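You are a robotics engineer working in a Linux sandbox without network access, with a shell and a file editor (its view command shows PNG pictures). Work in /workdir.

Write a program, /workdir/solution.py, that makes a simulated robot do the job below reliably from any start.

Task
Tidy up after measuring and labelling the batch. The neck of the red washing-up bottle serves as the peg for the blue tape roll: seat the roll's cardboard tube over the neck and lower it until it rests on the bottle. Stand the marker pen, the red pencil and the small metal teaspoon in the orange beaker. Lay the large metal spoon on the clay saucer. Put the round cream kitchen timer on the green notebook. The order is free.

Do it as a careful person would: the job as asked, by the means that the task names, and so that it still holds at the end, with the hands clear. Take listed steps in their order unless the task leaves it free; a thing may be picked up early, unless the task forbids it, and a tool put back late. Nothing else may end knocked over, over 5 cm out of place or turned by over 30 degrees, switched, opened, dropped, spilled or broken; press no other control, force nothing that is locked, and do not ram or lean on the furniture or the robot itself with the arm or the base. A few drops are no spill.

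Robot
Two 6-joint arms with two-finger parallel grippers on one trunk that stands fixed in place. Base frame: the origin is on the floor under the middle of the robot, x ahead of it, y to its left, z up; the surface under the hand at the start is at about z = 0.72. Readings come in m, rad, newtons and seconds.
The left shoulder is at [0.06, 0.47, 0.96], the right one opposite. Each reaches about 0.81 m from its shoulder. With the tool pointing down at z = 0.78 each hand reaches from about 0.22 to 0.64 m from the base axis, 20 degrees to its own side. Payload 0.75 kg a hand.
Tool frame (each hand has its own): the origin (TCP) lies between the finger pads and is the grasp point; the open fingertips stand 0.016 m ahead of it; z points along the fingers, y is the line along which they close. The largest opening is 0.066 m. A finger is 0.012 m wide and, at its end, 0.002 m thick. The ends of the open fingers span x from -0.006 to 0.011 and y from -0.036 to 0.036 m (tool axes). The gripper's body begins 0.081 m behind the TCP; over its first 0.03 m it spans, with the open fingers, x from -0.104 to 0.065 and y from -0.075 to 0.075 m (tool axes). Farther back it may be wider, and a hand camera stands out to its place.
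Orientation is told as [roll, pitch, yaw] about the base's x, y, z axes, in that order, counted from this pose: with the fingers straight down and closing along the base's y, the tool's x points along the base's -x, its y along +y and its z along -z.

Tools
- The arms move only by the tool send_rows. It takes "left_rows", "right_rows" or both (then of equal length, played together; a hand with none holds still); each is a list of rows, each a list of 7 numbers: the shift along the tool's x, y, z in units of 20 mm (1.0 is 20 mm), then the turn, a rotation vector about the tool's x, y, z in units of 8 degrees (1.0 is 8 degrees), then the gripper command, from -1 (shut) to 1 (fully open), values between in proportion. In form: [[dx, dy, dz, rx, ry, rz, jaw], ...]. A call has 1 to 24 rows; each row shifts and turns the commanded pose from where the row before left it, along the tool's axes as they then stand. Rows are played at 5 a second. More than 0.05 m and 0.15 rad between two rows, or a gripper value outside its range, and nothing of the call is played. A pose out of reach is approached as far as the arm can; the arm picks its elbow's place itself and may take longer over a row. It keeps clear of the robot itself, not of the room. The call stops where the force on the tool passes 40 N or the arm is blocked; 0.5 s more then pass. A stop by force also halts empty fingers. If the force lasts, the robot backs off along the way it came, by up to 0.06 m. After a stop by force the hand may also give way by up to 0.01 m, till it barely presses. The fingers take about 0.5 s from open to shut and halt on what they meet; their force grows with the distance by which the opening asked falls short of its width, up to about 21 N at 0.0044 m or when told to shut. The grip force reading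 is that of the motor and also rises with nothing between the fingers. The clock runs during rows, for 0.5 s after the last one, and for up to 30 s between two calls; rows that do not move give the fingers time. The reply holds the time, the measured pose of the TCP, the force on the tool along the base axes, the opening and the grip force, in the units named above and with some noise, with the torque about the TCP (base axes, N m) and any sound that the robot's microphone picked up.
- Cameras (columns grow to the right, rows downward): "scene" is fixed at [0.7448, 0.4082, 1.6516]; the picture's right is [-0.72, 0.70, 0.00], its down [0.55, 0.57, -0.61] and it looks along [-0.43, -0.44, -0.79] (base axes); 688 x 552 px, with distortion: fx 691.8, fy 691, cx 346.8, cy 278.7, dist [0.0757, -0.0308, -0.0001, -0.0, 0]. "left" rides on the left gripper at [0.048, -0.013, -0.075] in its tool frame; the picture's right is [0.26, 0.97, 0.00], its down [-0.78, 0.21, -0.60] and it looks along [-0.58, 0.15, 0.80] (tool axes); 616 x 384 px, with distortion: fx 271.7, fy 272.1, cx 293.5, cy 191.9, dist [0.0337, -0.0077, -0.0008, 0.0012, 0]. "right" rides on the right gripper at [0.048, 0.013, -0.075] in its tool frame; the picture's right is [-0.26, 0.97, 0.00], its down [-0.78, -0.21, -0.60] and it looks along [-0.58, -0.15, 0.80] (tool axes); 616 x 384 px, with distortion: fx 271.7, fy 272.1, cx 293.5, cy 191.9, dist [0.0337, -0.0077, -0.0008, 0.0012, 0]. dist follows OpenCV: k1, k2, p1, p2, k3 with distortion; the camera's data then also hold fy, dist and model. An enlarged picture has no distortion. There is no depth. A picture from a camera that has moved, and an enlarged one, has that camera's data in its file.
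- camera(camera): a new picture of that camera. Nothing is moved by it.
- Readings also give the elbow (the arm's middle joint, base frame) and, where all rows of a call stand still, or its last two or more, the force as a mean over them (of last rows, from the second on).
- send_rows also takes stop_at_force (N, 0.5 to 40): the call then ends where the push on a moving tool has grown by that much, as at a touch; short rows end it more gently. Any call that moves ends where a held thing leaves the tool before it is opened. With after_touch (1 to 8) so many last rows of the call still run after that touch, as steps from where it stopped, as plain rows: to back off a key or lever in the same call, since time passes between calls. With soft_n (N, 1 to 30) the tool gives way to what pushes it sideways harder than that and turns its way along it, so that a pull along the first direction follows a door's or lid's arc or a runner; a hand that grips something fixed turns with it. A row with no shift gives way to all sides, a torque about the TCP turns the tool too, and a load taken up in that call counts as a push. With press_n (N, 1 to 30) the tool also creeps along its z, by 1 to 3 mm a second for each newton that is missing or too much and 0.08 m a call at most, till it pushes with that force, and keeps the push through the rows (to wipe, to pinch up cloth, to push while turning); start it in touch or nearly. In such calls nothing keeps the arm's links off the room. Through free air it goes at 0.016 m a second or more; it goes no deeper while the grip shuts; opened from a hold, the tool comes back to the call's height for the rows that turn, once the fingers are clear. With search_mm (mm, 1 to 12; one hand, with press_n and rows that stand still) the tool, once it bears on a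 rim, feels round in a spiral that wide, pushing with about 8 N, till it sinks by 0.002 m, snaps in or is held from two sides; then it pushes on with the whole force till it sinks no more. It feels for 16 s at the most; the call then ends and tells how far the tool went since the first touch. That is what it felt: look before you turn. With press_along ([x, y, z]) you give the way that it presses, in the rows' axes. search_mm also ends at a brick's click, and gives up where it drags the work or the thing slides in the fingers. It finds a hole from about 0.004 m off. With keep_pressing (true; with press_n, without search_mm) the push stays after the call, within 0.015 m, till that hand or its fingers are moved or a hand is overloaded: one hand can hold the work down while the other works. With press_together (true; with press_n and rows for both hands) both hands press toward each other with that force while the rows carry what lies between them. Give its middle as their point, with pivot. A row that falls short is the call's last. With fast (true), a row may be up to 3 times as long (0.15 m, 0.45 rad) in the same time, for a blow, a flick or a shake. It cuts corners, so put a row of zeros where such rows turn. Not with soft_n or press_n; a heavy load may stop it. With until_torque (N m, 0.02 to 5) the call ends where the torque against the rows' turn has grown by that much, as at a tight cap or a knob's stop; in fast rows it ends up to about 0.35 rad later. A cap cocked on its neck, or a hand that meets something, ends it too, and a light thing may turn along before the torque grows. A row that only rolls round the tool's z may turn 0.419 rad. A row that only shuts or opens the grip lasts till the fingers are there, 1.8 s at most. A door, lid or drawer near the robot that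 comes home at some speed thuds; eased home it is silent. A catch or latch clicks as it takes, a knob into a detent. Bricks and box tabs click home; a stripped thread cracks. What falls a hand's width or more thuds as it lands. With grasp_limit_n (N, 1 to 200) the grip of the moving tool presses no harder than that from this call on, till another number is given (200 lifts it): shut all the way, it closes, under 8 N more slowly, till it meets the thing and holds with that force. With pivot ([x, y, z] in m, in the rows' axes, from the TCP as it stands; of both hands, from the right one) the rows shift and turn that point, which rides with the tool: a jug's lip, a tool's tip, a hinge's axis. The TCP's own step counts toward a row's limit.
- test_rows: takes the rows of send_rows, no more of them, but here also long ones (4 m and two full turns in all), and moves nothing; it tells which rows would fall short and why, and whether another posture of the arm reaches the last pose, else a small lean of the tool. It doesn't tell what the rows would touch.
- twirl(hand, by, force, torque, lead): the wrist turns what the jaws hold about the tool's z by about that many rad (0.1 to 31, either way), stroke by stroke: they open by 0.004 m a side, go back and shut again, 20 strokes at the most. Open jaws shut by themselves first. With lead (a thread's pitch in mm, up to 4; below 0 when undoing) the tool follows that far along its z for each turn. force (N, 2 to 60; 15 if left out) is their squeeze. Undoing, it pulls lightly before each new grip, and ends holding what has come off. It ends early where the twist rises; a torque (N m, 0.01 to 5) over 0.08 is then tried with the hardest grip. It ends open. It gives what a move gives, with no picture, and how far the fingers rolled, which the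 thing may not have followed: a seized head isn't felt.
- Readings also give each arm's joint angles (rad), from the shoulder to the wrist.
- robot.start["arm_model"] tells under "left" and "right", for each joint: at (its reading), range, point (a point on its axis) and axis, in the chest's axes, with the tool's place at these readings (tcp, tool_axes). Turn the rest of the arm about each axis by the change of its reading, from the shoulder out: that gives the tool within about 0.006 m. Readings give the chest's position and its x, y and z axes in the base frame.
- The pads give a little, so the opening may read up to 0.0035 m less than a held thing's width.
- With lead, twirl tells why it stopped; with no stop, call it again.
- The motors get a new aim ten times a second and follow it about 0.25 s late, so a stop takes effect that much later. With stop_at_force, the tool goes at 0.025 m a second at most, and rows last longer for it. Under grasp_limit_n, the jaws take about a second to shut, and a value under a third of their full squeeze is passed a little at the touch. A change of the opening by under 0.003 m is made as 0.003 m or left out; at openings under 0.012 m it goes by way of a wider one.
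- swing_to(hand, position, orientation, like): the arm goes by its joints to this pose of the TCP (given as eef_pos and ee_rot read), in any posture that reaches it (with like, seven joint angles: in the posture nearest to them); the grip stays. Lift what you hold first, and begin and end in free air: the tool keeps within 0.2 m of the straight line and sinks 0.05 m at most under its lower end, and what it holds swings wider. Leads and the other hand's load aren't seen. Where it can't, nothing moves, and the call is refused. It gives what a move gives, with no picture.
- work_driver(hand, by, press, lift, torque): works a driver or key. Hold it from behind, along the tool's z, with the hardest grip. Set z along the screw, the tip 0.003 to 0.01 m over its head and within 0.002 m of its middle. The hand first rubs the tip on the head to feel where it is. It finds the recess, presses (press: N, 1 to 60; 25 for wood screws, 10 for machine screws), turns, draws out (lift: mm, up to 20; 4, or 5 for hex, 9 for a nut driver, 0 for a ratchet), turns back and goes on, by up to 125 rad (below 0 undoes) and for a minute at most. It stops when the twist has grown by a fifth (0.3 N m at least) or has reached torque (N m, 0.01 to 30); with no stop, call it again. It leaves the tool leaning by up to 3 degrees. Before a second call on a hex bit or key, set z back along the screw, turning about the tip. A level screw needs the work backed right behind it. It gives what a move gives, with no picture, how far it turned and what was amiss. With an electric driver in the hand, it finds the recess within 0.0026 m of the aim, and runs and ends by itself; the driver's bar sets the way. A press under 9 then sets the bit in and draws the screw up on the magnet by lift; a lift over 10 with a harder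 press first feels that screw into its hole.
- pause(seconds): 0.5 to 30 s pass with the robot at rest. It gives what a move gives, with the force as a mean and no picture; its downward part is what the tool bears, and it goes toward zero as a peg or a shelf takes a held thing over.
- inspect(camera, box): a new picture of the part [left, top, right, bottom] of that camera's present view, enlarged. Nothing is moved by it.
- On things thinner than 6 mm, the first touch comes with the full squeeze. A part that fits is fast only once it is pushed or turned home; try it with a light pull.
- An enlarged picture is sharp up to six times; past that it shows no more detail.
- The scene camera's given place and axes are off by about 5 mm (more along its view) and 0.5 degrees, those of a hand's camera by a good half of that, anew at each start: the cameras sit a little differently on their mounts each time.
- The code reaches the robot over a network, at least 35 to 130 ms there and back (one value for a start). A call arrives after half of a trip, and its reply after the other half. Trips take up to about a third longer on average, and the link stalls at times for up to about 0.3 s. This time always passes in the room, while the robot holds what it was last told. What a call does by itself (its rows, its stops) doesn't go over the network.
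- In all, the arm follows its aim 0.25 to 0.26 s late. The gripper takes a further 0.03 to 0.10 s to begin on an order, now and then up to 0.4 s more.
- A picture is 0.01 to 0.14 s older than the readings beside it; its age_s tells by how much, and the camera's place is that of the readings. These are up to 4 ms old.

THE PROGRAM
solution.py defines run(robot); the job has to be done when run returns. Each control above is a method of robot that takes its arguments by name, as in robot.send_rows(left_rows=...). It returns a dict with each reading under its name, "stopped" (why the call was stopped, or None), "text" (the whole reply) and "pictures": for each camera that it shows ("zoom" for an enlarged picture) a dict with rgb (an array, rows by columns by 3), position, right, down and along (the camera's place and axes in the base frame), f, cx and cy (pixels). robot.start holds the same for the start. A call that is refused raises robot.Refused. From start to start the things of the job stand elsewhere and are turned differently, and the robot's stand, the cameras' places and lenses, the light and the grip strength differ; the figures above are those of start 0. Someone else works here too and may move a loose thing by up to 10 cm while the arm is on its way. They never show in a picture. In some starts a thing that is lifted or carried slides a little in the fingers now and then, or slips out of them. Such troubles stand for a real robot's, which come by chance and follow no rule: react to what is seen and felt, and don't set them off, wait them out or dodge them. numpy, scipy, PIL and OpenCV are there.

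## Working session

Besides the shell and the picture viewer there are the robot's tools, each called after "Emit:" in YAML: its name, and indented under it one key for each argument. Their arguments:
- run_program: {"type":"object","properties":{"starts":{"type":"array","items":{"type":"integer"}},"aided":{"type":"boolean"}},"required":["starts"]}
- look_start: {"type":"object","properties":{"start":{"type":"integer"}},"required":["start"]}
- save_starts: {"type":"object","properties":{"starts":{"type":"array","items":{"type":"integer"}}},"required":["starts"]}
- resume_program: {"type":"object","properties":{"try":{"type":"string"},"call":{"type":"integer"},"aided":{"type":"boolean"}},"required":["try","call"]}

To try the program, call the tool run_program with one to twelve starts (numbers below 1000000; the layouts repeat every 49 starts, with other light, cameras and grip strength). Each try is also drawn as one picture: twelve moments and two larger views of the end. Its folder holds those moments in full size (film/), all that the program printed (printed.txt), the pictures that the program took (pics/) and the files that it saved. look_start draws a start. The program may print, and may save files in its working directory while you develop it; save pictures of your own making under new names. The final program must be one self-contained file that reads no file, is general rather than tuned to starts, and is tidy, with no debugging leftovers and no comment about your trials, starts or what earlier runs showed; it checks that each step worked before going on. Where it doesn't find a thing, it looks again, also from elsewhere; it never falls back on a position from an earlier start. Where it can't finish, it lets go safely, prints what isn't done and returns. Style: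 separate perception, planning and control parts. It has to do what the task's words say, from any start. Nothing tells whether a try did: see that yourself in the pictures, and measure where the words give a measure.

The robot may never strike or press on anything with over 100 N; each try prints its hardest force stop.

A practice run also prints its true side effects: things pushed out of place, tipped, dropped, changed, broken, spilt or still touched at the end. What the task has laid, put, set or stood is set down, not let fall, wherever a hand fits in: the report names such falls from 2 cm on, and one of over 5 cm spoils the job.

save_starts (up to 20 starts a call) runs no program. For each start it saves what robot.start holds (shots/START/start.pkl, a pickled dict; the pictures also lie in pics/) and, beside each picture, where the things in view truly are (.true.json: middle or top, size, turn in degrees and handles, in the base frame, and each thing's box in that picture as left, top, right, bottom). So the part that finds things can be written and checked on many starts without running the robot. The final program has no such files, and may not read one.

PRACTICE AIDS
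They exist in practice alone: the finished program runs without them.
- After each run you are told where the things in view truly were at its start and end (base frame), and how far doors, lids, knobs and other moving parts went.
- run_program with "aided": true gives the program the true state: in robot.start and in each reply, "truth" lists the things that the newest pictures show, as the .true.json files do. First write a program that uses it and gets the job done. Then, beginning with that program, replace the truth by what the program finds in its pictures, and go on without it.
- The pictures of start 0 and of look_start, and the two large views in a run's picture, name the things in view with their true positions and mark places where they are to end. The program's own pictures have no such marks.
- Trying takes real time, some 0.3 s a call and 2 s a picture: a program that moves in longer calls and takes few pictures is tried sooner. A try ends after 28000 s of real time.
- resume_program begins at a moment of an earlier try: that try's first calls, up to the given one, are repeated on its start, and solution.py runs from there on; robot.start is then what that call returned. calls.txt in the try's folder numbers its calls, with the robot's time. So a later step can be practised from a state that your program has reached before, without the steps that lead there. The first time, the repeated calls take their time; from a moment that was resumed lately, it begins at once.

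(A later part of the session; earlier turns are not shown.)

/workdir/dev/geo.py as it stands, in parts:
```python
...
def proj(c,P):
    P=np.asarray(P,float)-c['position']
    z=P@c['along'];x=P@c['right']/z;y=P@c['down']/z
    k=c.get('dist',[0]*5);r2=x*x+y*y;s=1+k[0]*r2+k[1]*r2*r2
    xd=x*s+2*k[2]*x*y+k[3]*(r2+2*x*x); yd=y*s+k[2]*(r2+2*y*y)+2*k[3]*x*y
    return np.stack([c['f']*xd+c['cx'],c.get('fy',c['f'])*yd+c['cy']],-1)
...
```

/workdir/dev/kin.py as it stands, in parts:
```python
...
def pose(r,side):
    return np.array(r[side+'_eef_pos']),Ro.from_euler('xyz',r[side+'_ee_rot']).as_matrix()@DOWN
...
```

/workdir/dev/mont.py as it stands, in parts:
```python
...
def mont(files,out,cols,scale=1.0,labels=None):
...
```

```bash
cd /workdir; cat dev/reg.py dev/fitk.py dev/geo.py dev/mont.py; cat solution.py
```

```text
import numpy as np, cv2, pickle, sys
from geo import *
from kin import *
from scipy.optimize import least_squares
np.set_printoptions(precision=2,suppress=True,linewidth=200)
def moved(c,x):
    R=vr(x[:3]);d=dict(c);d['position']=c['position']+x[3:6]
    M=np.array([c['right'],c['down'],c['along']]).T
    u,_,vt=np.linalg.svd(M);M=R@u@vt
    d['right'],d['down'],d['along']=M.T;return d
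def unproj(c,px,z):
    K=np.array([[c['f'],0,c['cx']],[0,c.get('fy',c['f']),c['cy']],[0,0,1]])
    n=cv2.undistortPoints(np.asarray(px,float).reshape(-1,1,2),K,np.asarray(c.get('dist',np.zeros(5)),float))[:,0]
    d=n[:,:1]*c['right']+n[:,1:]*c['down']+c['along']
    return c['position']+d*((z-c['position'][2])/d[:,2])[:,None]
XR,YR,RES=(0.1,0.8),(-0.7,0.55),0.001
GX,GY=np.meshgrid(np.arange(*XR,RES),np.arange(*YR,RES),indexing='ij')
def ortho(c,z=0.72,mask=None):
    P=np.stack([GX,GY,np.full_like(GX,z)],-1)
    p=proj(c,P).astype(np.float32);dd=(P-c['position']);dep=dd@c['along']
    h,w=c['rgb'].shape[:2]
    ok=(dep>0.5*np.linalg.norm(dd,axis=-1))&(p[...,0]>1)&(p[...,0]<w-2)&(p[...,1]>1)&(p[...,1]<h-2)
    if mask is not None: ok&=cv2.remap(mask.astype(np.uint8),p[...,0],p[...,1],cv2.INTER_NEAREST)>0
    return cv2.remap(c['rgb'],p[...,0],p[...,1],cv2.INTER_LINEAR),ok
def mosaic(tiles,x=np.zeros(6),z=0.72):
    S=0;W=0
    for t in tiles:
        im,ok=ortho(moved(t,x),z)
        w=cv2.distanceTransform(ok.astype(np.uint8),cv2.DIST_L2,3).clip(0,30)**2
        S=S+im*w[...,None];W=W+w
    return (S/np.maximum(W,1e-6)[...,None]).astype(np.uint8),W>0
def feat(im,ok):
    g=np.log(im[...,1].astype(np.float32)+im[...,2]+20);m=ok.astype(np.float32)
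    b=lambda a,s:cv2.GaussianBlur(a*m,(0,0),s)/np.maximum(cv2.GaussianBlur(m,(0,0),s),1e-3)
    d=b(g,1.0)-b(g,3.5)
    return (d/np.sqrt(b(d*d,6)+1e-5)*m).astype(np.float32)
def scene_error(d):
    T={t['name']:t for t in d['start']['truth']}
    tiles=d['tiles'];x=np.zeros(6)
    a=np.linspace(0,2*np.pi,90,endpoint=False);U=np.c_[np.cos(a),np.sin(a),0*a]
    C=[]
    for n,r,z,pol in (('masking tape',0.041,0.745,'b'),('orange beaker',0.043,0.835,'rim'),('notebook',0,0.733,'g')):
        t=T[n];im,ok=mosaic(tiles,x,z);im=im.astype(np.float32)+5
        c=np.array([*t['centre'][:2],z]);best=None
        if pol=='b': f=np.log(im[...,2]/im[...,0]);P=c+U*r;N=U
        if pol=='rim':
            f=np.log(im[...,1]);P=c+U*r;N=U
        if pol=='g':
            f=-np.log(im[...,1]/im[...,0]);yaw=np.radians(t['yaw']);s=np.linspace(-1,1,30)
            P=np.r_[np.c_[s*.06,s*0+.105],np.c_[s*.06,s*0-.105],np.c_[s*0+0.0775,s*.09]];N=np.r_[[[0,1]]*30,[[0,-1]]*30,[[1,0]]*30]
            P=np.c_[P,np.zeros(90)]@Rz(yaw).T+c;N=np.c_[N,np.zeros(90)]@Rz(yaw).T
        f=cv2.GaussianBlur(f,(0,0),0.7)
        def smp(Q): return cv2.remap(f,((Q[...,1]-YR[0])/RES).astype(np.float32),((Q[...,0]-XR[0])/RES).astype(np.float32),cv2.INTER_LINEAR)
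        o=np.stack(np.meshgrid(np.arange(-25,25,.4),np.arange(-25,25,.4),[0]),-1).reshape(-1,3)*1e-3
        Q=P[None]+o[:,None]
        if pol=='rim': s=(2*smp(Q)-smp(Q+N*.003)-smp(Q-N*.003)).clip(-.3,.3).mean(1)
        else: s=(smp(Q+N*.001)-smp(Q-N*.001)).clip(-.5,.5).mean(1)
        k=s.argmax();print(n,o[k]*1000,s[k]);C.append((c,c+o[k]))
    c0=dict(d['scene']);c0.pop('dist')
    def res(x): return np.r_[np.concatenate([(proj(moved(c0,x),p)-proj(c0,q))/0.3 for p,q in C]),x[:3]/0.006,x[3:]/0.004]
    x=least_squares(res,np.zeros(6)).x;print('scene err',np.degrees(x[:3]),x[3:]*1000,res(x)[:6])
    return x
def register(c,Fm,okm,x0=None):
    dark=cv2.dilate((c['rgb'].max(2)<70).astype(np.uint8),np.ones((7,7)))==0
    wood=dark&(c['rgb'][...,0].astype(int)-c['rgb'][...,2]>25)
    x=np.zeros(6) if x0 is None else x0.copy();rng=np.random.default_rng(0)
    for it,S in enumerate((36,24,10,5,4)):
        cm=moved(c,x);im,ok=ortho(cm,mask=wood)
        ok&=np.hypot(GX-cm['position'][0],GY-cm['position'][1])<2.0*(cm['position'][2]-0.72)
        F=feat(im,ok);H=16;W=[];PX=[]
        okk=cv2.blur((ok&okm).astype(np.float32),(2*H,2*H))>0.75
        for i in range(H+S,F.shape[0]-H-S,12):
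            for j in range(H+S,F.shape[1]-H-S,12):
                if not okk[i,j]: continue
                r=cv2.matchTemplate(Fm[i-H-S:i+H+S+1,j-H-S:j+H+S+1],F[i-H:i+H+1,j-H:j+H+1],cv2.TM_CCOEFF_NORMED)
                a,b=np.unravel_index(r.argmax(),r.shape)
                if r[a,b]<0.45 or min(a,b)==0 or max(a,b)==2*S: continue
                da=(r[a-1,b]-r[a+1,b])/2/(r[a-1,b]+r[a+1,b]-2*r[a,b]);db=(r[a,b-1]-r[a,b+1])/2/(r[a,b-1]+r[a,b+1]-2*r[a,b])
                W.append([GX[i,j]+(a-S+da)*RES,GY[i,j]+(b-S+db)*RES,0.72]);PX.append(proj(cm,[GX[i,j],GY[i,j],0.72]))
        if len(W)<12: return None
        W=np.array(W);PX=np.array(PX)
        def res(x,k=slice(None)): return np.r_[((unproj(moved(c,x),PX[k],0.72)-W[k])[:,:2]/0.0005).ravel(),x[:3]/0.06,x[3:]/0.015]
        if it<2:
            best=-1
            for _ in range(60):
                k=rng.choice(len(W),3,replace=False);y=least_squares(res,x,args=(k,),max_nfev=6).x
                n=(np.linalg.norm(res(y)[:-6].reshape(-1,2),axis=1)<5).sum()
                if n>best: best,xb=n,y
            x=xb
        s=least_squares(res,x,loss='cauchy',f_scale=2);x=s.x
    n=(np.linalg.norm(res(x)[:-6].reshape(-1,2),axis=1)<2).sum()
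    cov=np.linalg.inv(s.jac.T@s.jac)
    return x,n,len(W),np.sqrt(np.diag(cov))
if __name__=='__main__':
    d=pickle.load(open(sys.argv[1]+'/log.pkl','rb'))
    xs=scene_error(d)
    M,okm=mosaic(d['tiles'],xs);cv2.imwrite('mos.png',M[:,:,::-1]);Fm=feat(M,okm)
    out=[]
    for e in d['log']:
        r=register(e['pic'],Fm,okm)
        if r is None or r[1]<25: continue
        x,n,N,sd=r;p,R=pose(e['r'],e['side'])
        dp=x[3:]+(vr(x[:3])-np.eye(3))@(p-e['pic']['position'])
        print(e['side'][0],np.array(e['r'][e['side']+'_joint angles']),'rot',np.degrees(x[:3]),'tcp',dp*1000,n,N,np.degrees(sd[:3]).max().round(2),(sd[3:].max()*1000).round(1),flush=True)
        out.append(dict(side=e['side'],r=e['r'],cmd=e['cmd'],x=x,n=n,N=N,sd=sd,campos=e['pic']['position']))
    pickle.dump(out,open(sys.argv[1]+'/reg.pkl','wb'))
import numpy as np,pickle,sys
from kin import *
from scipy.optimize import least_squares
np.set_printoptions(precision=2,suppress=True,linewidth=200)
def frames(side,q):
    o=[SH[side]];ax=[np.array([0,0,1.])];R=Rz(q[0]);o.append(SH[side]);ax.append(R[:,1])
    R=R@Ry(q[1]);e=SH[side]+R@UP;o.append(e);ax.append(R[:,1])
    R=R@Ry(q[2]);w=e+R[:,2]*FORE;o.append(w);ax.append(R[:,2])
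    R=R@Rz(q[3]);o.append(w);ax.append(R[:,1]);R=R@Ry(q[4]);o.append(w);ax.append(R[:,2]);R=R@Rz(q[5])
    return np.array(o),np.array(ax),w+R[:,2]*TOOL,R
def torque(side,q):
    o,ax,p,R=frames(side,q)
    ms=[(0.8,o[1]+(o[2]-o[1])*0.7,1),(0.8,o[2]+(o[3]-o[2])*0.6,2),(0.75,p-R[:,2]*0.115-R[:,0]*0.008,5)]
    t=np.zeros(6)
    for m,c,last in ms:
        for j in range(last+1): t[j]+=ax[j]@np.cross(c-o[j],[0,0,-9.81*m])
    return t
def fit(D,side,use,verbose=True):
    D=[e for e in D if e['side']==side and e['n']>60]
    pre=[]
    for e in D:
        q=canon(side,e['r'][side+'_joint angles']);p,R=pose(e['r'],side)
        o,ax,_,_=frames(side,q);t=torque(side,q);c=e['campos']
        J=np.r_[ax.T,np.cross(ax,c-o).T]
        cols={'off':J,'sag':J*t,'back':J*np.tanh(t/0.05),
          'cam':np.block([[R,np.zeros((3,3))],[np.zeros((3,3)),R]]),
          'base':np.block([[np.eye(3),np.zeros((3,3))],[np.cross(np.eye(3),c-SH[side]).T,np.eye(3)]]),
          'gain':J*(q-np.array([0,0.3,1.7,0,1,0]))}
        pre.append(cols)
    pri={'off':[.04]*6,'sag':[.02]*6,'back':[.01]*6,'cam':[.005]*3+[.003]*3,'base':[.004]*3+[.004]*3,'gain':[0.02]*6}
    W=np.r_[[1/0.002]*3,[1/0.0005]*3]
    A=np.concatenate([np.hstack([c[u] for u in use])*W[:,None] for c in pre]);b=np.concatenate([e['x']*W for e in D])
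    P=np.concatenate([pri[u] for u in use])
    x=np.linalg.solve(A.T@A+np.diag(1/P**2),A.T@b);r=(b-A@x).reshape(-1,6)/W
    print(side,use,'rms deg',np.degrees(r[:,:3].std(0)),'mm',r[:,3:].std(0)*1000)
    if verbose:
        for i,u in enumerate(use): print('    ',u,x[6*i:6*i+6]*1000)
    return r,D
if __name__=='__main__':
    D=pickle.load(open(sys.argv[1]+'/reg.pkl','rb'))
    for side in('left','right'):
        for use in (['off'],['off','cam'],['off','cam','base'],['off','cam','sag'],['off','cam','sag','base'],['off','cam','sag','back','base'],['off','cam','sag','back','base','gain']):
            fit(D,side,use)
import numpy as np, cv2, pickle, json
def proj(c,P):
    P=np.asarray(P,float)-c['position']
    z=P@c['along'];x=P@c['right']/z;y=P@c['down']/z
    k=c.get('dist',[0]*5);r2=x*x+y*y;s=1+k[0]*r2+k[1]*r2*r2
    xd=x*s+2*k[2]*x*y+k[3]*(r2+2*x*x); yd=y*s+k[2]*(r2+2*y*y)+2*k[3]*x*y
    return np.stack([c['f']*xd+c['cx'],c.get('fy',c['f'])*yd+c['cy']],-1)
def plane(c,o,u,v,ur,vr,res):
    U,V=np.meshgrid(np.arange(ur[0],ur[1],res),np.arange(vr[1],vr[0],-res))
    P=np.asarray(o)+U[...,None]*np.asarray(u)+V[...,None]*np.asarray(v)
    p=proj(c,P).astype(np.float32)
    return cv2.remap(c['rgb'],p[...,0],p[...,1],cv2.INTER_LINEAR)[:,:,::-1].copy()
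def grid(im,ur,vr,res,step=0.01):
    for u in np.arange(np.ceil(ur[0]/step),ur[1]/step)*step:
        x=int(round((u-ur[0])/res)); im[:,x]=(im[:,x]*0.6+100).astype(np.uint8); cv2.putText(im,str(int(round(u*1000))),(x+1,12),0,0.35,(0,255,255))
    for v in np.arange(np.floor(vr[0]/step)+1,vr[1]/step)*step:
        y=int(round((vr[1]-v)/res))
        if y<im.shape[0]: im[y]=(im[y]*0.6+100).astype(np.uint8); cv2.putText(im,str(int(round(v*1000))),(1,y-1),0,0.35,(0,255,255))
    return im
import sys,cv2,numpy as np
def mont(files,out,cols,scale=1.0,labels=None):
    ims=[cv2.imread(f) if isinstance(f,str) else f for f in files]
    ims=[cv2.resize(i,None,fx=scale,fy=scale,interpolation=cv2.INTER_AREA if scale<1 else cv2.INTER_CUBIC) for i in ims]
    h=max(i.shape[0] for i in ims);w=max(i.shape[1] for i in ims)
    rows=(len(ims)+cols-1)//cols
    M=np.zeros((rows*h,cols*w,3),np.uint8)
    for k,i in enumerate(ims):
        r,c=divmod(k,cols);M[r*h:r*h+i.shape[0],c*w:c*w+i.shape[1]]=i
        if labels: cv2.putText(M,str(labels[k]),(c*w+5,r*h+20),0,0.6,(0,255,255),2)
    cv2.imwrite(out,M)
if __name__=='__main__':
    mont(sys.argv[4:],sys.argv[1],int(sys.argv[2]),float(sys.argv[3]),[f.split('/')[-1][:-4] for f in sys.argv[4:]])
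import sys; sys.path.insert(0,'/workdir/dev')
import numpy as np, pickle, time
from kin import *
from geo import proj
np.set_printoptions(precision=3,suppress=True,linewidth=200)
class Arm:
    def __init__(s,robot,side,log):
        s.robot=robot;s.side=side;s.p,s.R=pose(robot.start,side);s.jaw=1;s.log=log;s.r=robot.start
        s.qc=s.q
    @property
    def q(s): return canon(s.side,s.r[s.side+'_joint angles'])
    def rep(s,tag):
        pm,Rm=pose(s.r,s.side)
        print(tag,s.side,round(s.r['t'],1),s.p,'err mm',((pm-s.p)*1000).round(1),'deg',np.degrees(rv(Rm@s.R.T)).round(1),s.r[s.side+'_contact_force'],'q',s.q,'dq',((s.q-s.qc)*1000).round(),s.r['stopped'])
    def jmove(s,q,jaw=None):
        if jaw is not None: s.jaw=jaw
        q=np.array(q,float);n=1
        while True:
            P=[fk(s.side,s.qc+(q-s.qc)*i/n) for i in range(1,n+1)];rows=[];p,R=s.p,s.R
            for a,b in P: rows.append([*(R.T@(a-p)/0.02),*(rv(R.T@b)/np.radians(8)),s.jaw]);p,R=a,b
            A=np.array(rows)
            if np.linalg.norm(A[:,:3],axis=1).max()<2.2 and np.linalg.norm(A[:,3:6],axis=1).max()<1.05 and np.abs(q-s.qc).max()/n<0.2: break
            n+=1
        for i in range(0,n,24): s.r=s.robot.send_rows(**{s.side+'_rows':A[i:i+24].tolist()})
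        s.p,s.R,s.qc=p,R,q;s.rep('jmove')
    def swing(s,q):
        q=np.array(q,float);p,R=fk(s.side,q);t0=time.time()
        try: s.r=s.robot.swing_to(hand=s.side,position=p.tolist(),orientation=Ro.from_matrix(R@DOWN).as_euler('xyz').tolist(),like=np.insert(q*SG[s.side],2,0).tolist())
        except s.robot.Refused as e: print('refused',e);return
        s.p,s.R,s.qc=p,R,q;s.rep('swing %.1f'%(time.time()-t0));print(s.r['text'][:300].replace('\n',' | '))
def zoom(robot,c,P,size):
    (cx,cy),=proj(c,np.array([P]))
    h=max(size*c['f']/np.linalg.norm(c['position']-P)*0.5,57)
    box = [int(max(0,cx-h)), int(max(0,cy-h*0.8)), int(min(688,cx+h)), int(min(552,cy+h*0.8))]
    return robot.inspect(camera='scene', box=box)['pictures']['zoom']
def run(robot):
    log=[];c=robot.start['pictures']['scene']
    L,Rr=Arm(robot,'left',log),Arm(robot,'right',log)
    Rr.swing([0,-0.9,2.2,0,1.6,0]);Rr.jmove(Rr.qc)
    P=np.array([0.40,0.12,0.90]);v=c['position']-P;v/=np.linalg.norm(v);print(v)
    grip=[]
    z=np.cross(v,np.cross(v,[0,0,1]));z/=np.linalg.norm(z)
    for name,jaw in (('y',1),('x',1),('x',-1),('-x',1)):
        if name=='y': R=np.c_[np.cross(v,z),v,z]
        elif name=='-x': R=np.c_[-v,np.cross(z,-v),z]
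        else: R=np.c_[v,np.cross(z,v),z]
        q=ik('left',P,R,L.qc);print(name,q)
        if np.abs(q[3:]).max()>3.0: R=R@Rz(0.3);q=ik('left',P,R,L.qc)
        L.jmove(q,jaw);L.jmove(q)
        grip.append(dict(name=name,r=L.r,pic=zoom(robot,c,P-R[:,2]*0.1,0.4),pic2=zoom(robot,c,P-R[:,2]*0.03,0.16),hand=robot.camera(camera='left')['pictures']['left'],
           hz=robot.inspect(camera='left',box=[170,60,430,220])['pictures']['zoom']))
    L.jmove([-0.9,0.0,2.0,0,1.1,0],1)
    L.jmove([-0.9,0.0,2.2,0,-0.6,0]);L.jmove([-0.9,0.0,2.0,0,1.1,0])
    L.jmove([-0.9,0.0,2.2,0.8,-0.6,0.7]);L.jmove([-0.9,0.0,2.0,-0.5,1.1,0])
    L.jmove([-0.9,0.0,2.0,1.4,0.15,0]);L.jmove([-0.9,0.0,2.0,-1.4,0.15,0])
    L.swing([-0.9,0.0,2.2,0.8,-0.6,0.7]);L.jmove(L.qc);L.swing([-0.9,0.0,2.0,-0.5,1.1,2.5]);L.swing([-0.9,0.0,2.0,0.5,1.1,-2.5]);L.jmove(L.qc+0.01)
    L.jmove([-1.3,0.3,1.5,0,0.5,0]);L.jmove([-1.3,1.15,0.45,0,0.3,0]);L.jmove([-1.3,1.2,0.3,0,0.3,0]);L.jmove([-1.3,1.21,0.25,0,0.3,0]);L.jmove([-1.3,1.0,0.8,0,0.3,0])
    pickle.dump(dict(start=robot.start,grip=grip),open('log.pkl','wb'))
```

```bash
cd /workdir/dev; python - <<'E'
from mont import mont
mont([f'../shots/{i}/pics/000_scene.png' for i in (0,1,2,3,4,5)],'m.png',3,0.9,[0,1,2,3,4,5])
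E
ls ../shots/0 ../shots/0/pics; cat ../shots/0/pics/000_scene.true.json | head -c 3500
```

```text
../shots/0:
pics
start.pkl

../shots/0/pics:
000_left.json
000_left.png
000_left.true.json
000_right.json
000_right.png
000_right.true.json
000_scene.json
000_scene.png
000_scene.true.json
{"time_s": 0.0, "things": [{"name": "kitchen timer", "centre": [0.396, -0.296, 0.737], "size": [0.062, 0.062, 0.034], "yaw": 14.0, "tilt": 0, "foot_top_z": [0.72, 0.754], "box": [192, 249, 231, 275]}, {"name": "notebook", "centre": [0.363, -0.448, 0.726], "size": [0.155, 0.21, 0.013], "yaw": -98.0, "tilt": 0, "foot_top_z": [0.72, 0.733], "box": [104, 156, 245, 255]}, {"name": "spoon", "centre": [0.273, 0.081, 0.729], "size": [0.189, 0.039, 0.018], "yaw": 95.0, "tilt": 0, "foot_top_z": [0.72, 0.738], "handles": [[0.275, 0.055, 0.728]], "box": [374, 320, 474, 389]}, {"name": "plant saucer", "centre": [0.42, 0.24, 0.734], "size": [0.15, 0.15, 0.028], "yaw": -90.0, "tilt": 0, "foot_top_z": [0.72, 0.748], "box": [381, 431, 493, 541]}, {"name": "marker pen", "centre": [0.369, -0.088, 0.729], "size": [0.135, 0.02, 0.018], "yaw": -144.0, "tilt": 0, "foot_top_z": [0.72, 0.738], "box": [289, 287, 318, 361]}, {"name": "orange beaker", "centre": [0.55, -0.12, 0.778], "size": [0.09, 0.088, 0.115], "yaw": -90.0, "tilt": 0, "foot_top_z": [0.72, 0.835], "box": [154, 314, 226, 400]}, {"name": "pencil", "centre": [0.479, -0.114, 0.724], "size": [0.172, 0.008, 0.008], "yaw": -87.0, "tilt": 0, "foot_top_z": [0.72, 0.728], "box": [220, 334, 280, 389]}, {"name": "teaspoon", "centre": [0.379, -0.212, 0.727], "size": [0.14, 0.029, 0.014], "yaw": 165.0, "tilt": 0, "foot_top_z": [0.72, 0.734], "handles": [[0.398, -0.217, 0.727]], "box": [212, 263, 289, 301]}, {"name": "masking tape", "centre": [0.393, 0.06, 0.732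], "size": [0.112, 0.112, 0.025], "yaw": -103.0, "tilt": 0, "foot_top_z": [0.72, 0.745], "box": [319, 353, 395, 427]}, {"name": "washing-up liquid", "centre": [0.597, -0.007, 0.832], "size": [0.078, 0.05, 0.225], "yaw": -125.0, "tilt": 0, "foot_top_z": [0.72, 0.945], "box": [183, 367, 239, 478]}, {"name": "dial", "centre": [0.396, -0.296, 0.768], "moves": "turns", "axis": [0.0, 0.0, -1.0], "pivot": [0.396, -0.296, 0.759], "now": 0.0, "shut_open": [0.0, 355.0], "box": [189, 228, 228, 263]}]}
```

View /workdir/dev/m.png

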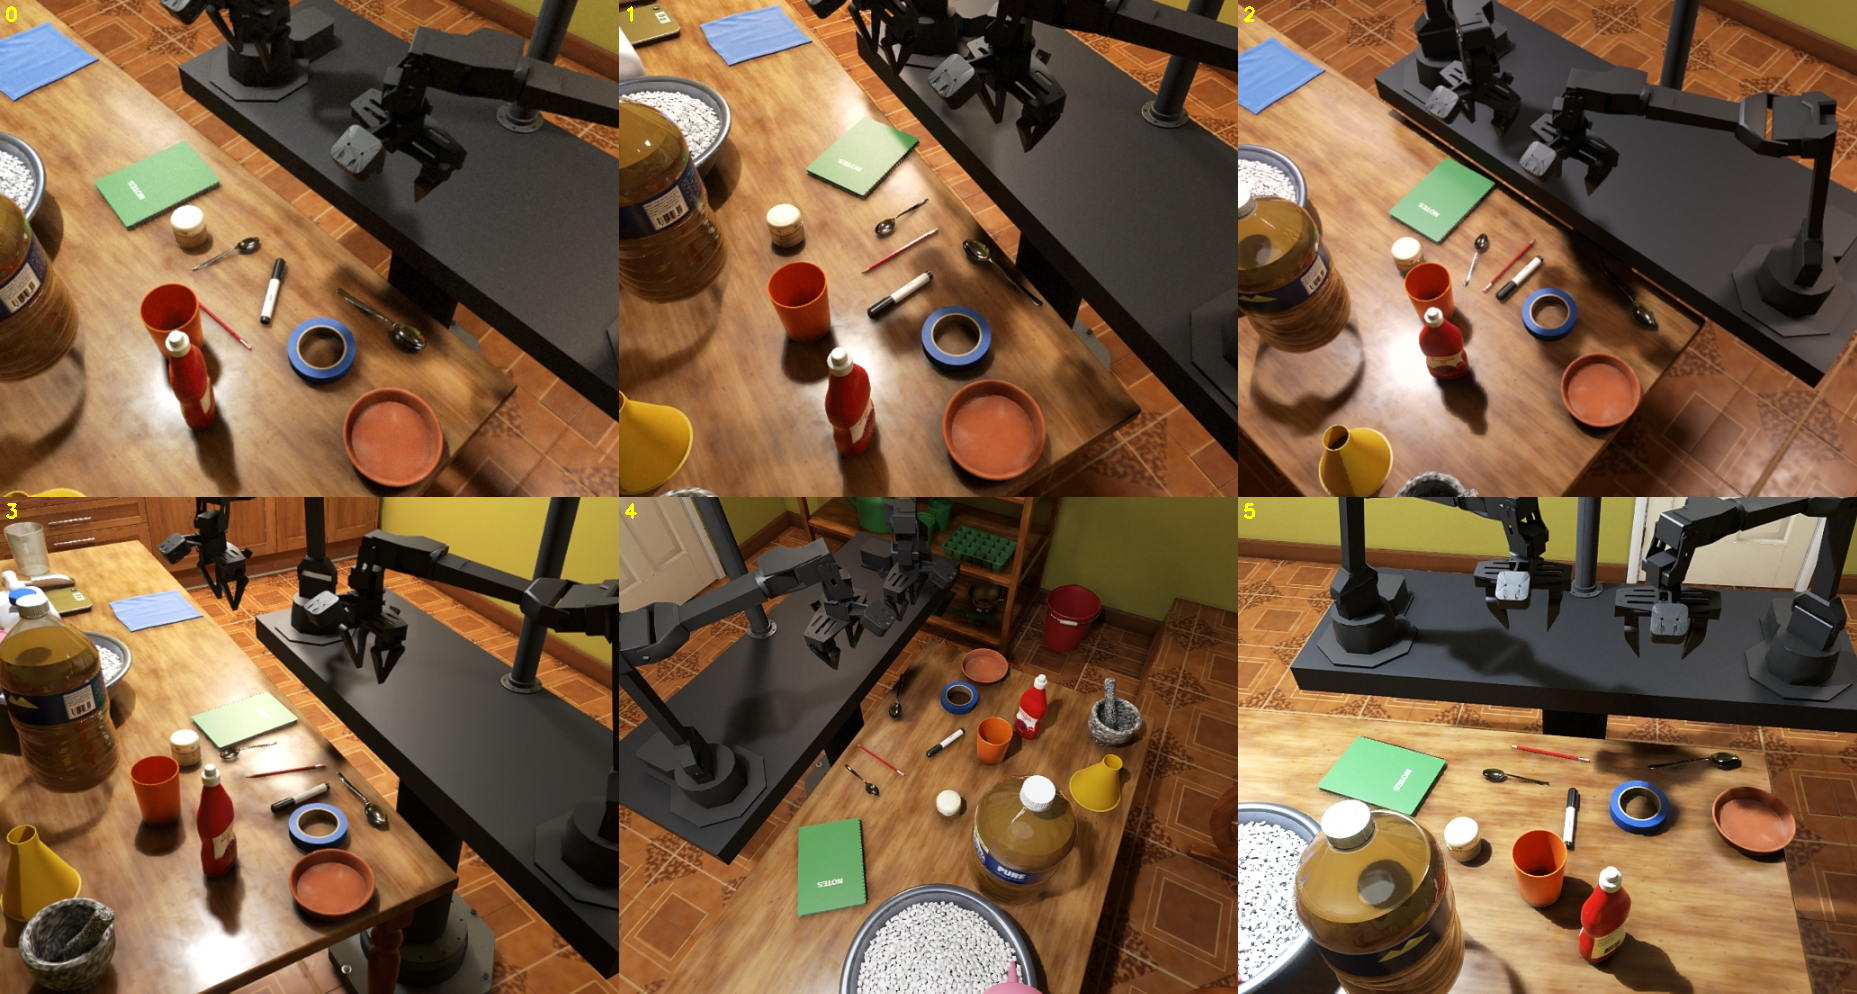

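```bash
cd /workdir/dev; python - <<'E'
import pickle,numpy as np,cv2
from geo import *
from kin import *
from mont import mont
np.set_printoptions(precision=5,suppress=True,linewidth=200)
d=pickle.load(open('../runs/004_start5/log.pkl','rb'))
for e in d['log'][:4]+d['log'][-3:]:
    p,R=pose(e['r'],e['side']);c=e['pic']
    print(e['side'],R.T@(c['position']-p),R.T@c['along'],R.T@c['right'], np.array(e['r'][e['side']+'_ee_rot']))
print({k:v for k,v in d['tiles'][0].items() if k!='rgb'})
print({k:v for k,v in d['scene'].items() if k!='rgb'})
ims=[]
for s in (2,3,4,5):
    st=pickle.load(open(f'../shots/{s}/start.pkl','rb'));c=st['pictures']['scene'];im=np.clip(c['rgb'][:,:,::-1]*1.6,0,255).astype(np.uint8)
    def line(a,b,col):
        P=proj(c,np.linspace(a,b,40)).astype(np.int32);cv2.polylines(im,[P],False,col,1)
    for z,col in((0.83,(0,255,0)),(0.79,(0,255,255))):
        line([0.15,-0.6,z],[0.15,0.6,z],col);line([0.15,-0.6,z],[-0.2,-0.6,z],col);line([0.15,0.6,z],[-0.2,0.6,z],col)
    for y in(-.47,.47): line([0.06,y,0.83],[0.06,y,0.96],(255,0,255))
    line([-0.1,0,0.83],[-0.1,0,1.2],(255,0,255))
    ims.append(im)
mont(ims,'m.png',2,1.3)
E
```

```text
left [ 0.04802 -0.01174 -0.07413] [-0.57642  0.15092  0.80308] [0.25532 0.96687 0.00148] [ 0.004 -0.47  -1.904]
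left [ 0.04757 -0.01269 -0.0746 ] [-0.57601  0.15627  0.80232] [ 0.25784  0.96621 -0.00306] [ 0.014 -0.532 -0.229]
left [ 0.04792 -0.01191 -0.07485] [-0.57748  0.15172  0.80224] [0.25572 0.96677 0.00133] [ 0.004 -0.41  -1.869]
left [ 0.04895 -0.01261 -0.07483] [-0.57547  0.15542  0.80292] [ 0.25981  0.96564 -0.00063] [-0.007 -0.192 -0.988]
right [ 0.04803  0.01262 -0.07499] [-0.57709 -0.15098  0.80267] [-0.25492  0.96698 -0.00138] [-0.004 -0.007  1.567]
right [ 0.0483   0.01309 -0.07451] [-0.57603 -0.1532   0.8029 ] [-0.2552   0.96684  0.00136] [ 0.007  0.002 -0.796]
right [ 0.04847  0.01285 -0.07467] [-0.57595 -0.15236  0.80324] [-0.25431  0.96711  0.00119] [ 0.007  0.007 -1.566]
{'position': array([1.0738, 0.0561, 1.6227]), 'right': array([-0.114 ,  0.9935,  0.    ]), 'down': array([ 0.7231,  0.083 , -0.6858]), 'along': array([-0.6813, -0.0782, -0.7278]), 'f': 2355.4, 'cx': 1261.3, 'cy': 1013.7, 'age_s': 0.123}
{'position': array([1.0738, 0.0561, 1.6227]), 'right': array([-0.114 ,  0.9935,  0.    ]), 'down': array([ 0.7231,  0.083 , -0.6858]), 'along': array([-0.6813, -0.0782, -0.7278]), 'f': 637.6, 'cx': 346.8, 'cy': 278.7, 'fy': 636.7, 'dist': array([ 0.0757, -0.0308, -0.0001, -0.    ,  0.    ]), 'model': 'radial', 'age_s': 0.128}
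```

View /workdir/dev/m.png

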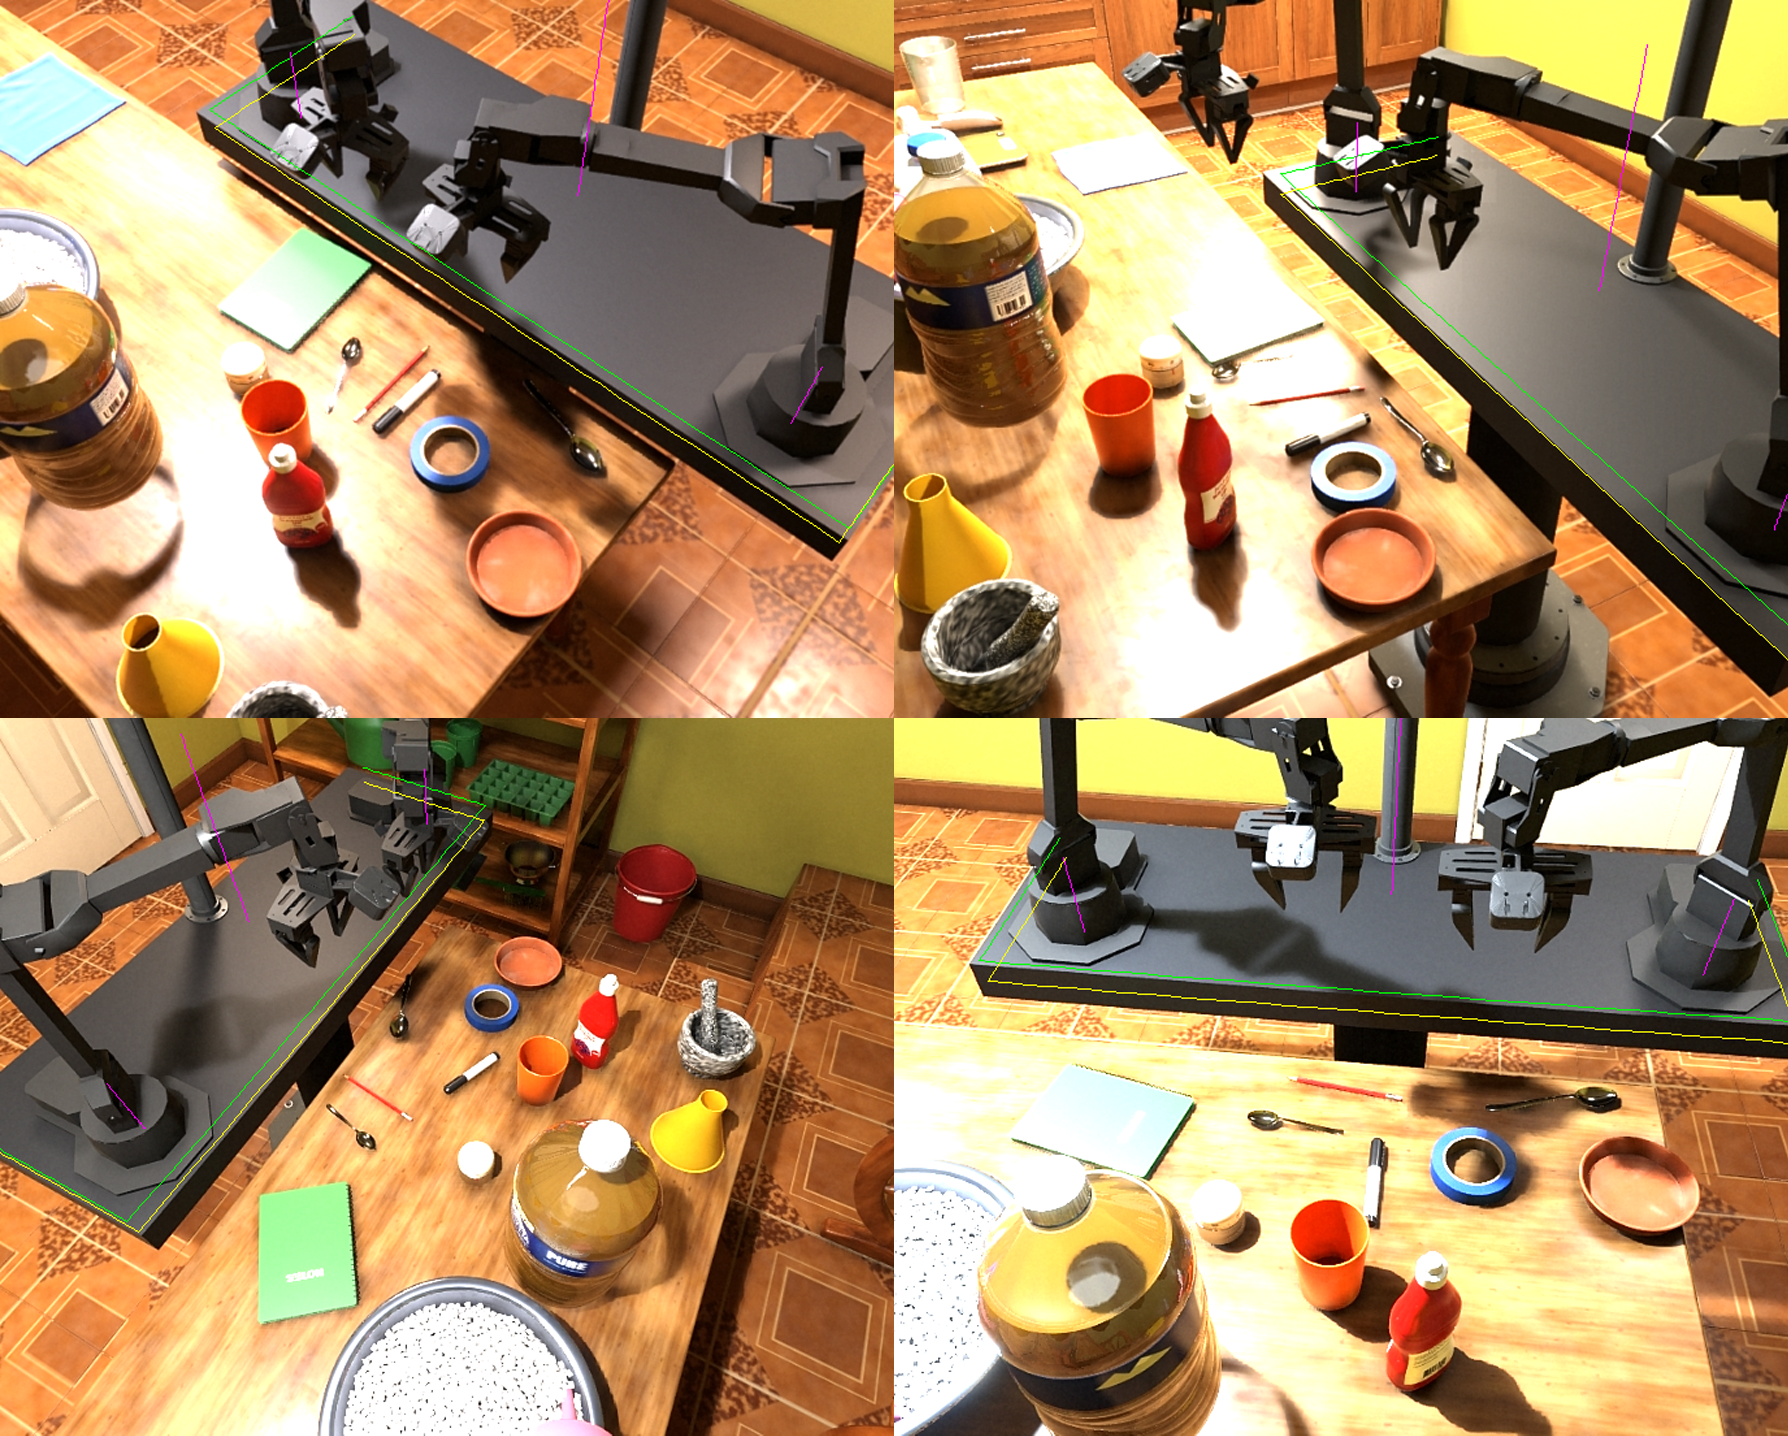

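```bash
cd /workdir; python - <<'E'
import json,numpy as np
for s in range(20):
    T={t['name']:t for t in json.load(open(f'shots/{s}/pics/000_scene.true.json'))['things']}
    f=lambda n:'%s %4d'%(np.round(T[n]['centre'][:2],2),T[n]['yaw'])
    print(s,'spoon',f('spoon'),T['spoon']['handles'][0][:2],'tape',f('masking tape')[:12],'bot',f('washing-up liquid'),'beak',f('orange beaker')[:13], 'timer',f('kitchen timer')[:13])
E
grep -n "text" -m2 runs/005_start5/printed.txt; sed -n 1,40p runs/005_start5/printed.txt | cut -c1-260
```

```text
0 spoon [0.27 0.08]   95 [0.275, 0.055] tape [0.39 0.06]  bot [ 0.6  -0.01] -125 beak [ 0.55 -0.12] timer [ 0.4 -0.3]  
1 spoon [0.24 0.1 ]  -78 [0.231, 0.126] tape [0.38 0.18]  bot [0.59 0.24] -136 beak [0.58 0.02]   timer [ 0.53 -0.18]
2 spoon [0.21 0.21]   71 [0.204, 0.182] tape [0.36 0.12]  bot [0.57 0.04]  133 beak [ 0.5  -0.07] timer [ 0.45 -0.2 ]
3 spoon [0.25 0.06]   88 [0.247, 0.03] tape [0.37 0.1 ]  bot [0.57 0.09] -141 beak [ 0.62 -0.09] timer [ 0.51 -0.24]
4 spoon [0.24 0.04]  -68 [0.228, 0.065] tape [0.41 0.12]  bot [0.63 0.1 ]  -28 beak [ 0.57 -0.03] timer [ 0.55 -0.23]
5 spoon [0.26 0.26]  101 [0.261, 0.238] tape [0.39 0.15]  bot [0.67 0.1 ]  -50 beak [ 0.58 -0.02] timer [ 0.51 -0.16]
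6 spoon [0.24 0.12]   87 [0.235, 0.09] tape [0.36 0.07]  bot [0.6  0.15] -101 beak [ 0.56 -0.  ] timer [ 0.49 -0.3 ]
7 spoon [0.24 0.14]  -68 [0.231, 0.162] tape [0.39 0.08]  bot [0.63 0.1 ]  -15 beak [ 0.49 -0.1 ] timer [ 0.54 -0.26]
8 spoon [0.26 0.18]  -90 [0.26, 0.206] tape [0.4  0.17]  bot [0.5  0.18]   90 beak [0.55 0.03]   timer [ 0.47 -0.19]
9 spoon [0.26 0.27]  -92 [0.262, 0.294] tape [0.43 0.19]  bot [0.63 0.21]  -74 beak [0.64 0.07]   timer [ 0.52 -0.26]
10 spoon [0.24 0.15]  105 [0.25, 0.125] tape [0.38 0.06]  bot [0.6  0.13]    7 beak [ 0.62 -0.09] timer [ 0.5  -0.23]
11 spoon [0.24 0.16]   80 [0.235, 0.134] tape [0.38 0.17]  bot [0.57 0.19] -119 beak [0.51 0.03]   timer [ 0.54 -0.12]
12 spoon [0.24 0.22]   97 [0.242, 0.197] tape [0.39 0.19]  bot [0.56 0.2 ]    0 beak [0.62 0.06]   timer [ 0.49 -0.21]
13 spoon [0.24 0.01]   77 [0.23, -0.016] tape [0.37 0.1 ]  bot [0.56 0.02]  108 beak [ 0.57 -0.1 ] timer [ 0.54 -0.35]
14 spoon [0.29 0.11]  -87 [0.284, 0.134] tape [0.38 0.1 ]  bot [0.53 0.1 ]    9 beak [ 0.59 -0.  ] timer [ 0.56 -0.21]
15 spoon [ 0.24 -0.08]   92 [0.24, -0.101] tape [0.41 0.02]  bot [0.62 0.04]   24 beak [ 0.57 -0.12] timer [ 0.53 -0.29]
16 spoon [0.27 0.18]  -94 [0.276, 0.209] tape [0.43 0.12]  bot [0.67 0.15]  106 beak [ 0.62 -0.05] timer [ 0.54 -0.26]
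17 spoon [0.26 0.14]  -91 [0.261, 0.161] tape [0.36 0.19]  bot [0.53 0.18]  -27 beak [0.64 0.05] - timer [ 0.44 -0.09]
18 spoon [0.24 0.  ]  -90 [0.236, 0.027] tape [0.42 0.05]  bot [ 0.54 -0.03]  167 beak [ 0.66 -0.12] timer [ 0.54 -0.27]
19 spoon [0.24 0.06] -101 [0.243, 0.087] tape [0.37 0.1 ]  bot [ 0.52 -0.01]  -45 beak [ 0.64 -0.1 ] timer [ 0.45 -0.28]
swing 1.4 right 2.1 [ 0.199 -0.47   1.079] err mm [ 0.4 -0.2 -0.2] deg [-0.2  1.   0.2] [5.0, 1.9, 9.3] q [ 0.005 -0.887  2.194 -0.003  1.609  0.002] dq [ 5. 13. -6. -3.  9.  2.] None
t: 2.1 | left_eef_pos: [0.3251, 0.1414, 1.0635] | left_ee_rot: [0.008, 0.008, 0.0] | left_contact_force: [-4.7, 4.5, -3.2] | left_torque: [-0.12, -0.19, 0.04] | left_gripper_width: 0.0659 | left_gripper_force: 0.1 | left_joint angles: [0.892, 0.227, 0.0, 1.262
jmove right 3.0 [ 0.199 -0.47   1.079] err mm [ 0.2 -0.3 -0.6] deg [-0.2  1.   0.1] [5.5, 2.9, 8.6] q [ 0.003 -0.887  2.196 -0.003  1.609  0.   ] dq [ 3. 13. -4. -3.  9.  0.] None
[ 0.681 -0.065  0.73 ]
y [-1.045  0.334  1.912  1.146  0.71  -0.226]
jmove left 6.8 [0.4  0.12 0.9 ] err mm [ 2.3 -0.6  8. ] deg [-1.  -0.1  0.9] [0.5, -2.3, 4.5] q [-1.042  0.323  1.901  1.129  0.719 -0.22 ] dq [  3. -11. -11. -17.   9.   6.] None
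jmove left 7.6 [0.4  0.12 0.9 ] err mm [ 1.6 -0.5  7. ] deg [-0.7 -0.3  0.6] [0.8, -1.1, 5.7] q [-1.044  0.323  1.902  1.133  0.719 -0.22 ] dq [  1. -11. -10. -13.   9.   6.] None
x [-1.045  0.334  1.912  1.146  0.71   1.345]
jmove left 11.1 [0.4  0.12 0.9 ] err mm [ 1.1 -0.5  5.3] deg [-0.9 -0.4  0.4] [2.3, -1.3, 3.4] q [-1.045  0.325  1.909  1.147  0.712  1.337] dq [ 0. -9. -3.  1.  2. -8.] None
jmove left 11.9 [0.4  0.12 0.9 ] err mm [ 1.1 -0.5  5.3] deg [-0.8 -0.4  0.4] [0.4, -2.5, 4.0] q [-1.045  0.325  1.909  1.148  0.712  1.337] dq [ 0. -9. -3.  2.  2. -8.] None
x [-1.045  0.334  1.912  1.146  0.71   1.345]
jmove left 13.5 [0.4  0.12 0.9 ] err mm [ 1.1 -0.7  5. ] deg [-0.7 -0.6 -0. ] [1.4, -4.6, 4.5] q [-1.045  0.325  1.911  1.155  0.71   1.337] dq [ 0. -9. -1.  9. -0. -8.] None
jmove left 14.3 [0.4  0.12 0.9 ] err mm [ 1.1 -0.5  4.8] deg [-0.6 -0.5  0. ] [1.9, -4.3, 3.8] q [-1.045  0.325  1.913  1.155  0.71   1.335] dq [  0.  -9.   1.   9.  -0. -10.] None
-x [-1.045  0.334  1.912  1.146  0.71  -1.797]
jmove left 19.8 [0.4  0.12 0.9 ] err mm [-0.4  0.5  3. ] deg [ 0.2 -0.1 -0.2] [-4.7, 7.7, 1.0] q [-1.047  0.326  1.913  1.138  0.714 -1.782] dq [-2. -8.  1. -8.  4. 15.] None
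jmove left 20.6 [0.4  0.12 0.9 ] err mm [-0.3  0.3  3.2] deg [-0.1 -0.1  0.1] [-3.7, 4.0, 4.2] q [-1.045  0.326  1.913  1.14   0.714 -1.789] dq [ 0. -8.  1. -6.  4.  8.] None
jmove left 23.8 [0.272 0.203 0.936] err mm [ 1.3 -2.5 -3.7] deg [ 0.4 -0.1  0.1] [8.7, -11.0, -1.4] q [-0.904  0.016  1.993  0.005  1.096 -0.007] dq [-4. 16. -7.  5. -4. -7.] None
jmove left 26.9 [0.372 0.077 1.078] err mm [ 3.1 -1.1 -7.5] deg [1.1 0.7 0.5] [8.7, -10.6, -2.2] q [-0.901  0.014  2.194 -0.017 -0.585  0.017] dq [ -1.  14.  -6. -17.  15.  17.] None
jmove left 29.7 [0.272 0.203 0.936] err mm [-0.3 -0.1 -5.8] deg [ 0.2  0.3 -0.1] [-2.7, 1.0, -6.5] q [-0.901  0.012  2.005 -0.002  1.089  0.003] dq [ -1.  12.   5.  -2. -11.   3.] None
jmove left 33.3 [0.296 0.043 1.05 ] err mm [ 2.7 -1.4 -5.6] deg [0.8 0.4 0.5] [6.5, -11.5, -2.4] q [-0.901  0.012  2.194  0.798 -0.585  0.702] dq [-1. 12. -6. -2. 15.  2.] None
jmove left 37.5 [0.211 0.143 0.955] err mm [ 1.   1.7 -5.2] deg [ 0.8 -0.2 -0.2] [2.3, -2.8, -6.1] q [-0.901  0.01   2.004 -0.489  1.096  0.002] dq [-1. 10.  4. 11. -4.  2.] None
jmove left 41.2 [0.4   0.089 1.048] err mm [ 1.2  0.7 -5.3] deg [0.4 0.5 0.6] [2.3, -2.0, -1.1] q [-0.901  0.009  2.     1.388  0.159  0.007] dq [ -1.   9.   0. -12.   9.   7.] None
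jmove left 45.9 [0.354 0.052 1.048] err mm [-0.2 -0.9 -4.3] deg [ 0.7 -0.2 -0.4] [-2.8, 0.2, -0.5] q [-0.901  0.009  2.    -1.395  0.152  0.007] dq [-1.  9.  0.  5.  2.  7.] None
swing 2.1 left 49.1 [0.296 0.043 1.05 ] err mm [ 0.4 -0.7 -5.3] deg [0.5 0.5 0.1] [1.5, -5.2, 3.5] q [-0.902  0.009  2.201  0.798 -0.597  0.7  ] dq [-2.  9.  1. -2.  3.  0.] None
t: 49.1 | left_eef_pos: [0.2964, 0.0418, 1.0447] | left_ee_rot: [1.386, -0.244, -2.848] | left_contact_force: [1.5, -5.2, 3.5] | left_torque: [0.21, 0.11, 0.24] | left_gripper_width: 0.0659 | left_gripper_force: 0.1 | left_joint angles: [0.902, 0.009, 0.0, 2.2
jmove left 50.0 [0.296 0.043 1.05 ] err mm [ 0.2 -0.6 -5.6] deg [0.5 0.5 0. ] [1.2, -5.3, 4.2] q [-0.901  0.009  2.203  0.798 -0.597  0.7  ] dq [-1.  9.  3. -2.  3.  0.] None
swing 1.7 left 52.7 [0.211 0.143 0.955] err mm [-0.6  4.2 -7.8] deg [1.3 0.2 0.2] [-4.4, 6.4, -3.3] q [-0.901  0.009  2.014 -0.487  1.093  2.494] dq [-1.  9. 14. 13. -7. -6.] None
t: 52.7 | left_eef_pos: [0.2099, 0.1473, 0.9476] | left_ee_rot: [0.342, -0.276, 3.063] | left_contact_force: [-4.4, 6.4, -3.3] | left_torque: [-0.12, -0.32, 0.13] | left_gripper_width: 0.0659 | left_gripper_force: 0.0 | left_joint angles: [0.901, 0.009, 0.0, 2
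swing 2.7 left 57.1 [0.344 0.249 0.955] err mm [-2.7  1.3 -5.9] deg [ 0.6  1.  -0.1] [-3.4, 3.5, -1.4] q [-0.899  0.009  2.009  0.492  1.1   -2.494] dq [ 1.  9.  9. -8.  0.  6.] None
t: 57.1 | left_eef_pos: [0.3415, 0.2504, 0.9495] | left_ee_rot: [-0.346, -0.279, 1.422] | left_contact_force: [-3.4, 3.5, -1.4] | left_torque: [-0.02, 0.11, 0.02] | left_gripper_width: 0.0659 | left_gripper_force: 0.1 | left_joint angles: [0.899, 0.009, 0.0, 2
jmove left 57.9 [0.345 0.257 0.95 ] err mm [-1.  -2.7 -0.6] deg [-0.5  0.  -0.1] [-0.7, -1.0, 3.7] q [-0.894  0.01   2.009  0.504  1.103 -2.491] dq [-4.  0. -1. -6. -7. -1.] None
jmove left 62.4 [ 0.217 -0.095  1.028] err mm [  0.4   3.5 -10.4] deg [1.4 0.7 0.6] [-3.3, 15.3, -0.5] q [-1.299  0.305  1.513  0.009  0.51  -0.016] dq [  1.   5.  13.   9.  10. -16.] None
jmove left 64.4 [ 0.271 -0.288  0.955] err mm [  1.2   2.  -15. ] deg [1.8 0.3 0.1] [-8.2, 30.4, 0.6] q [-1.299  1.159  0.461 -0.     0.312  0.003] dq [ 1.  9. 11. -0. 12.  3.] None
jmove left 65.2 [ 0.273 -0.296  0.989] err mm [ 2.   0.8 -9. ] deg [1.5 0.2 0.3] [-5.5, 19.5, 6.8] q [-1.299  1.223  0.267  0.007  0.337 -0.002] dq [  1.  23. -33.   7.  37.  -2.] None
jmove left 66.0 [ 0.273 -0.297  1.006] err mm [  2.2   0.9 -15.9] deg [1.9 0.5 0.3] [-2.7, 10.4, 3.7] q [-1.299  1.223  0.251  0.014  0.319 -0.012] dq [  1.  13.   1.  14.  19. -12.] None
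jmove left 67.2 [ 0.26  -0.252  0.903] err mm [  0.4   3.8 -40.7] deg [3.1 0.8 0.3] [9.7, -31.7, -7.4] q [-1.3    1.059  0.792  0.017  0.305 -0.016] dq [  0.  59.  -8.  17.   5. -16.] None
```

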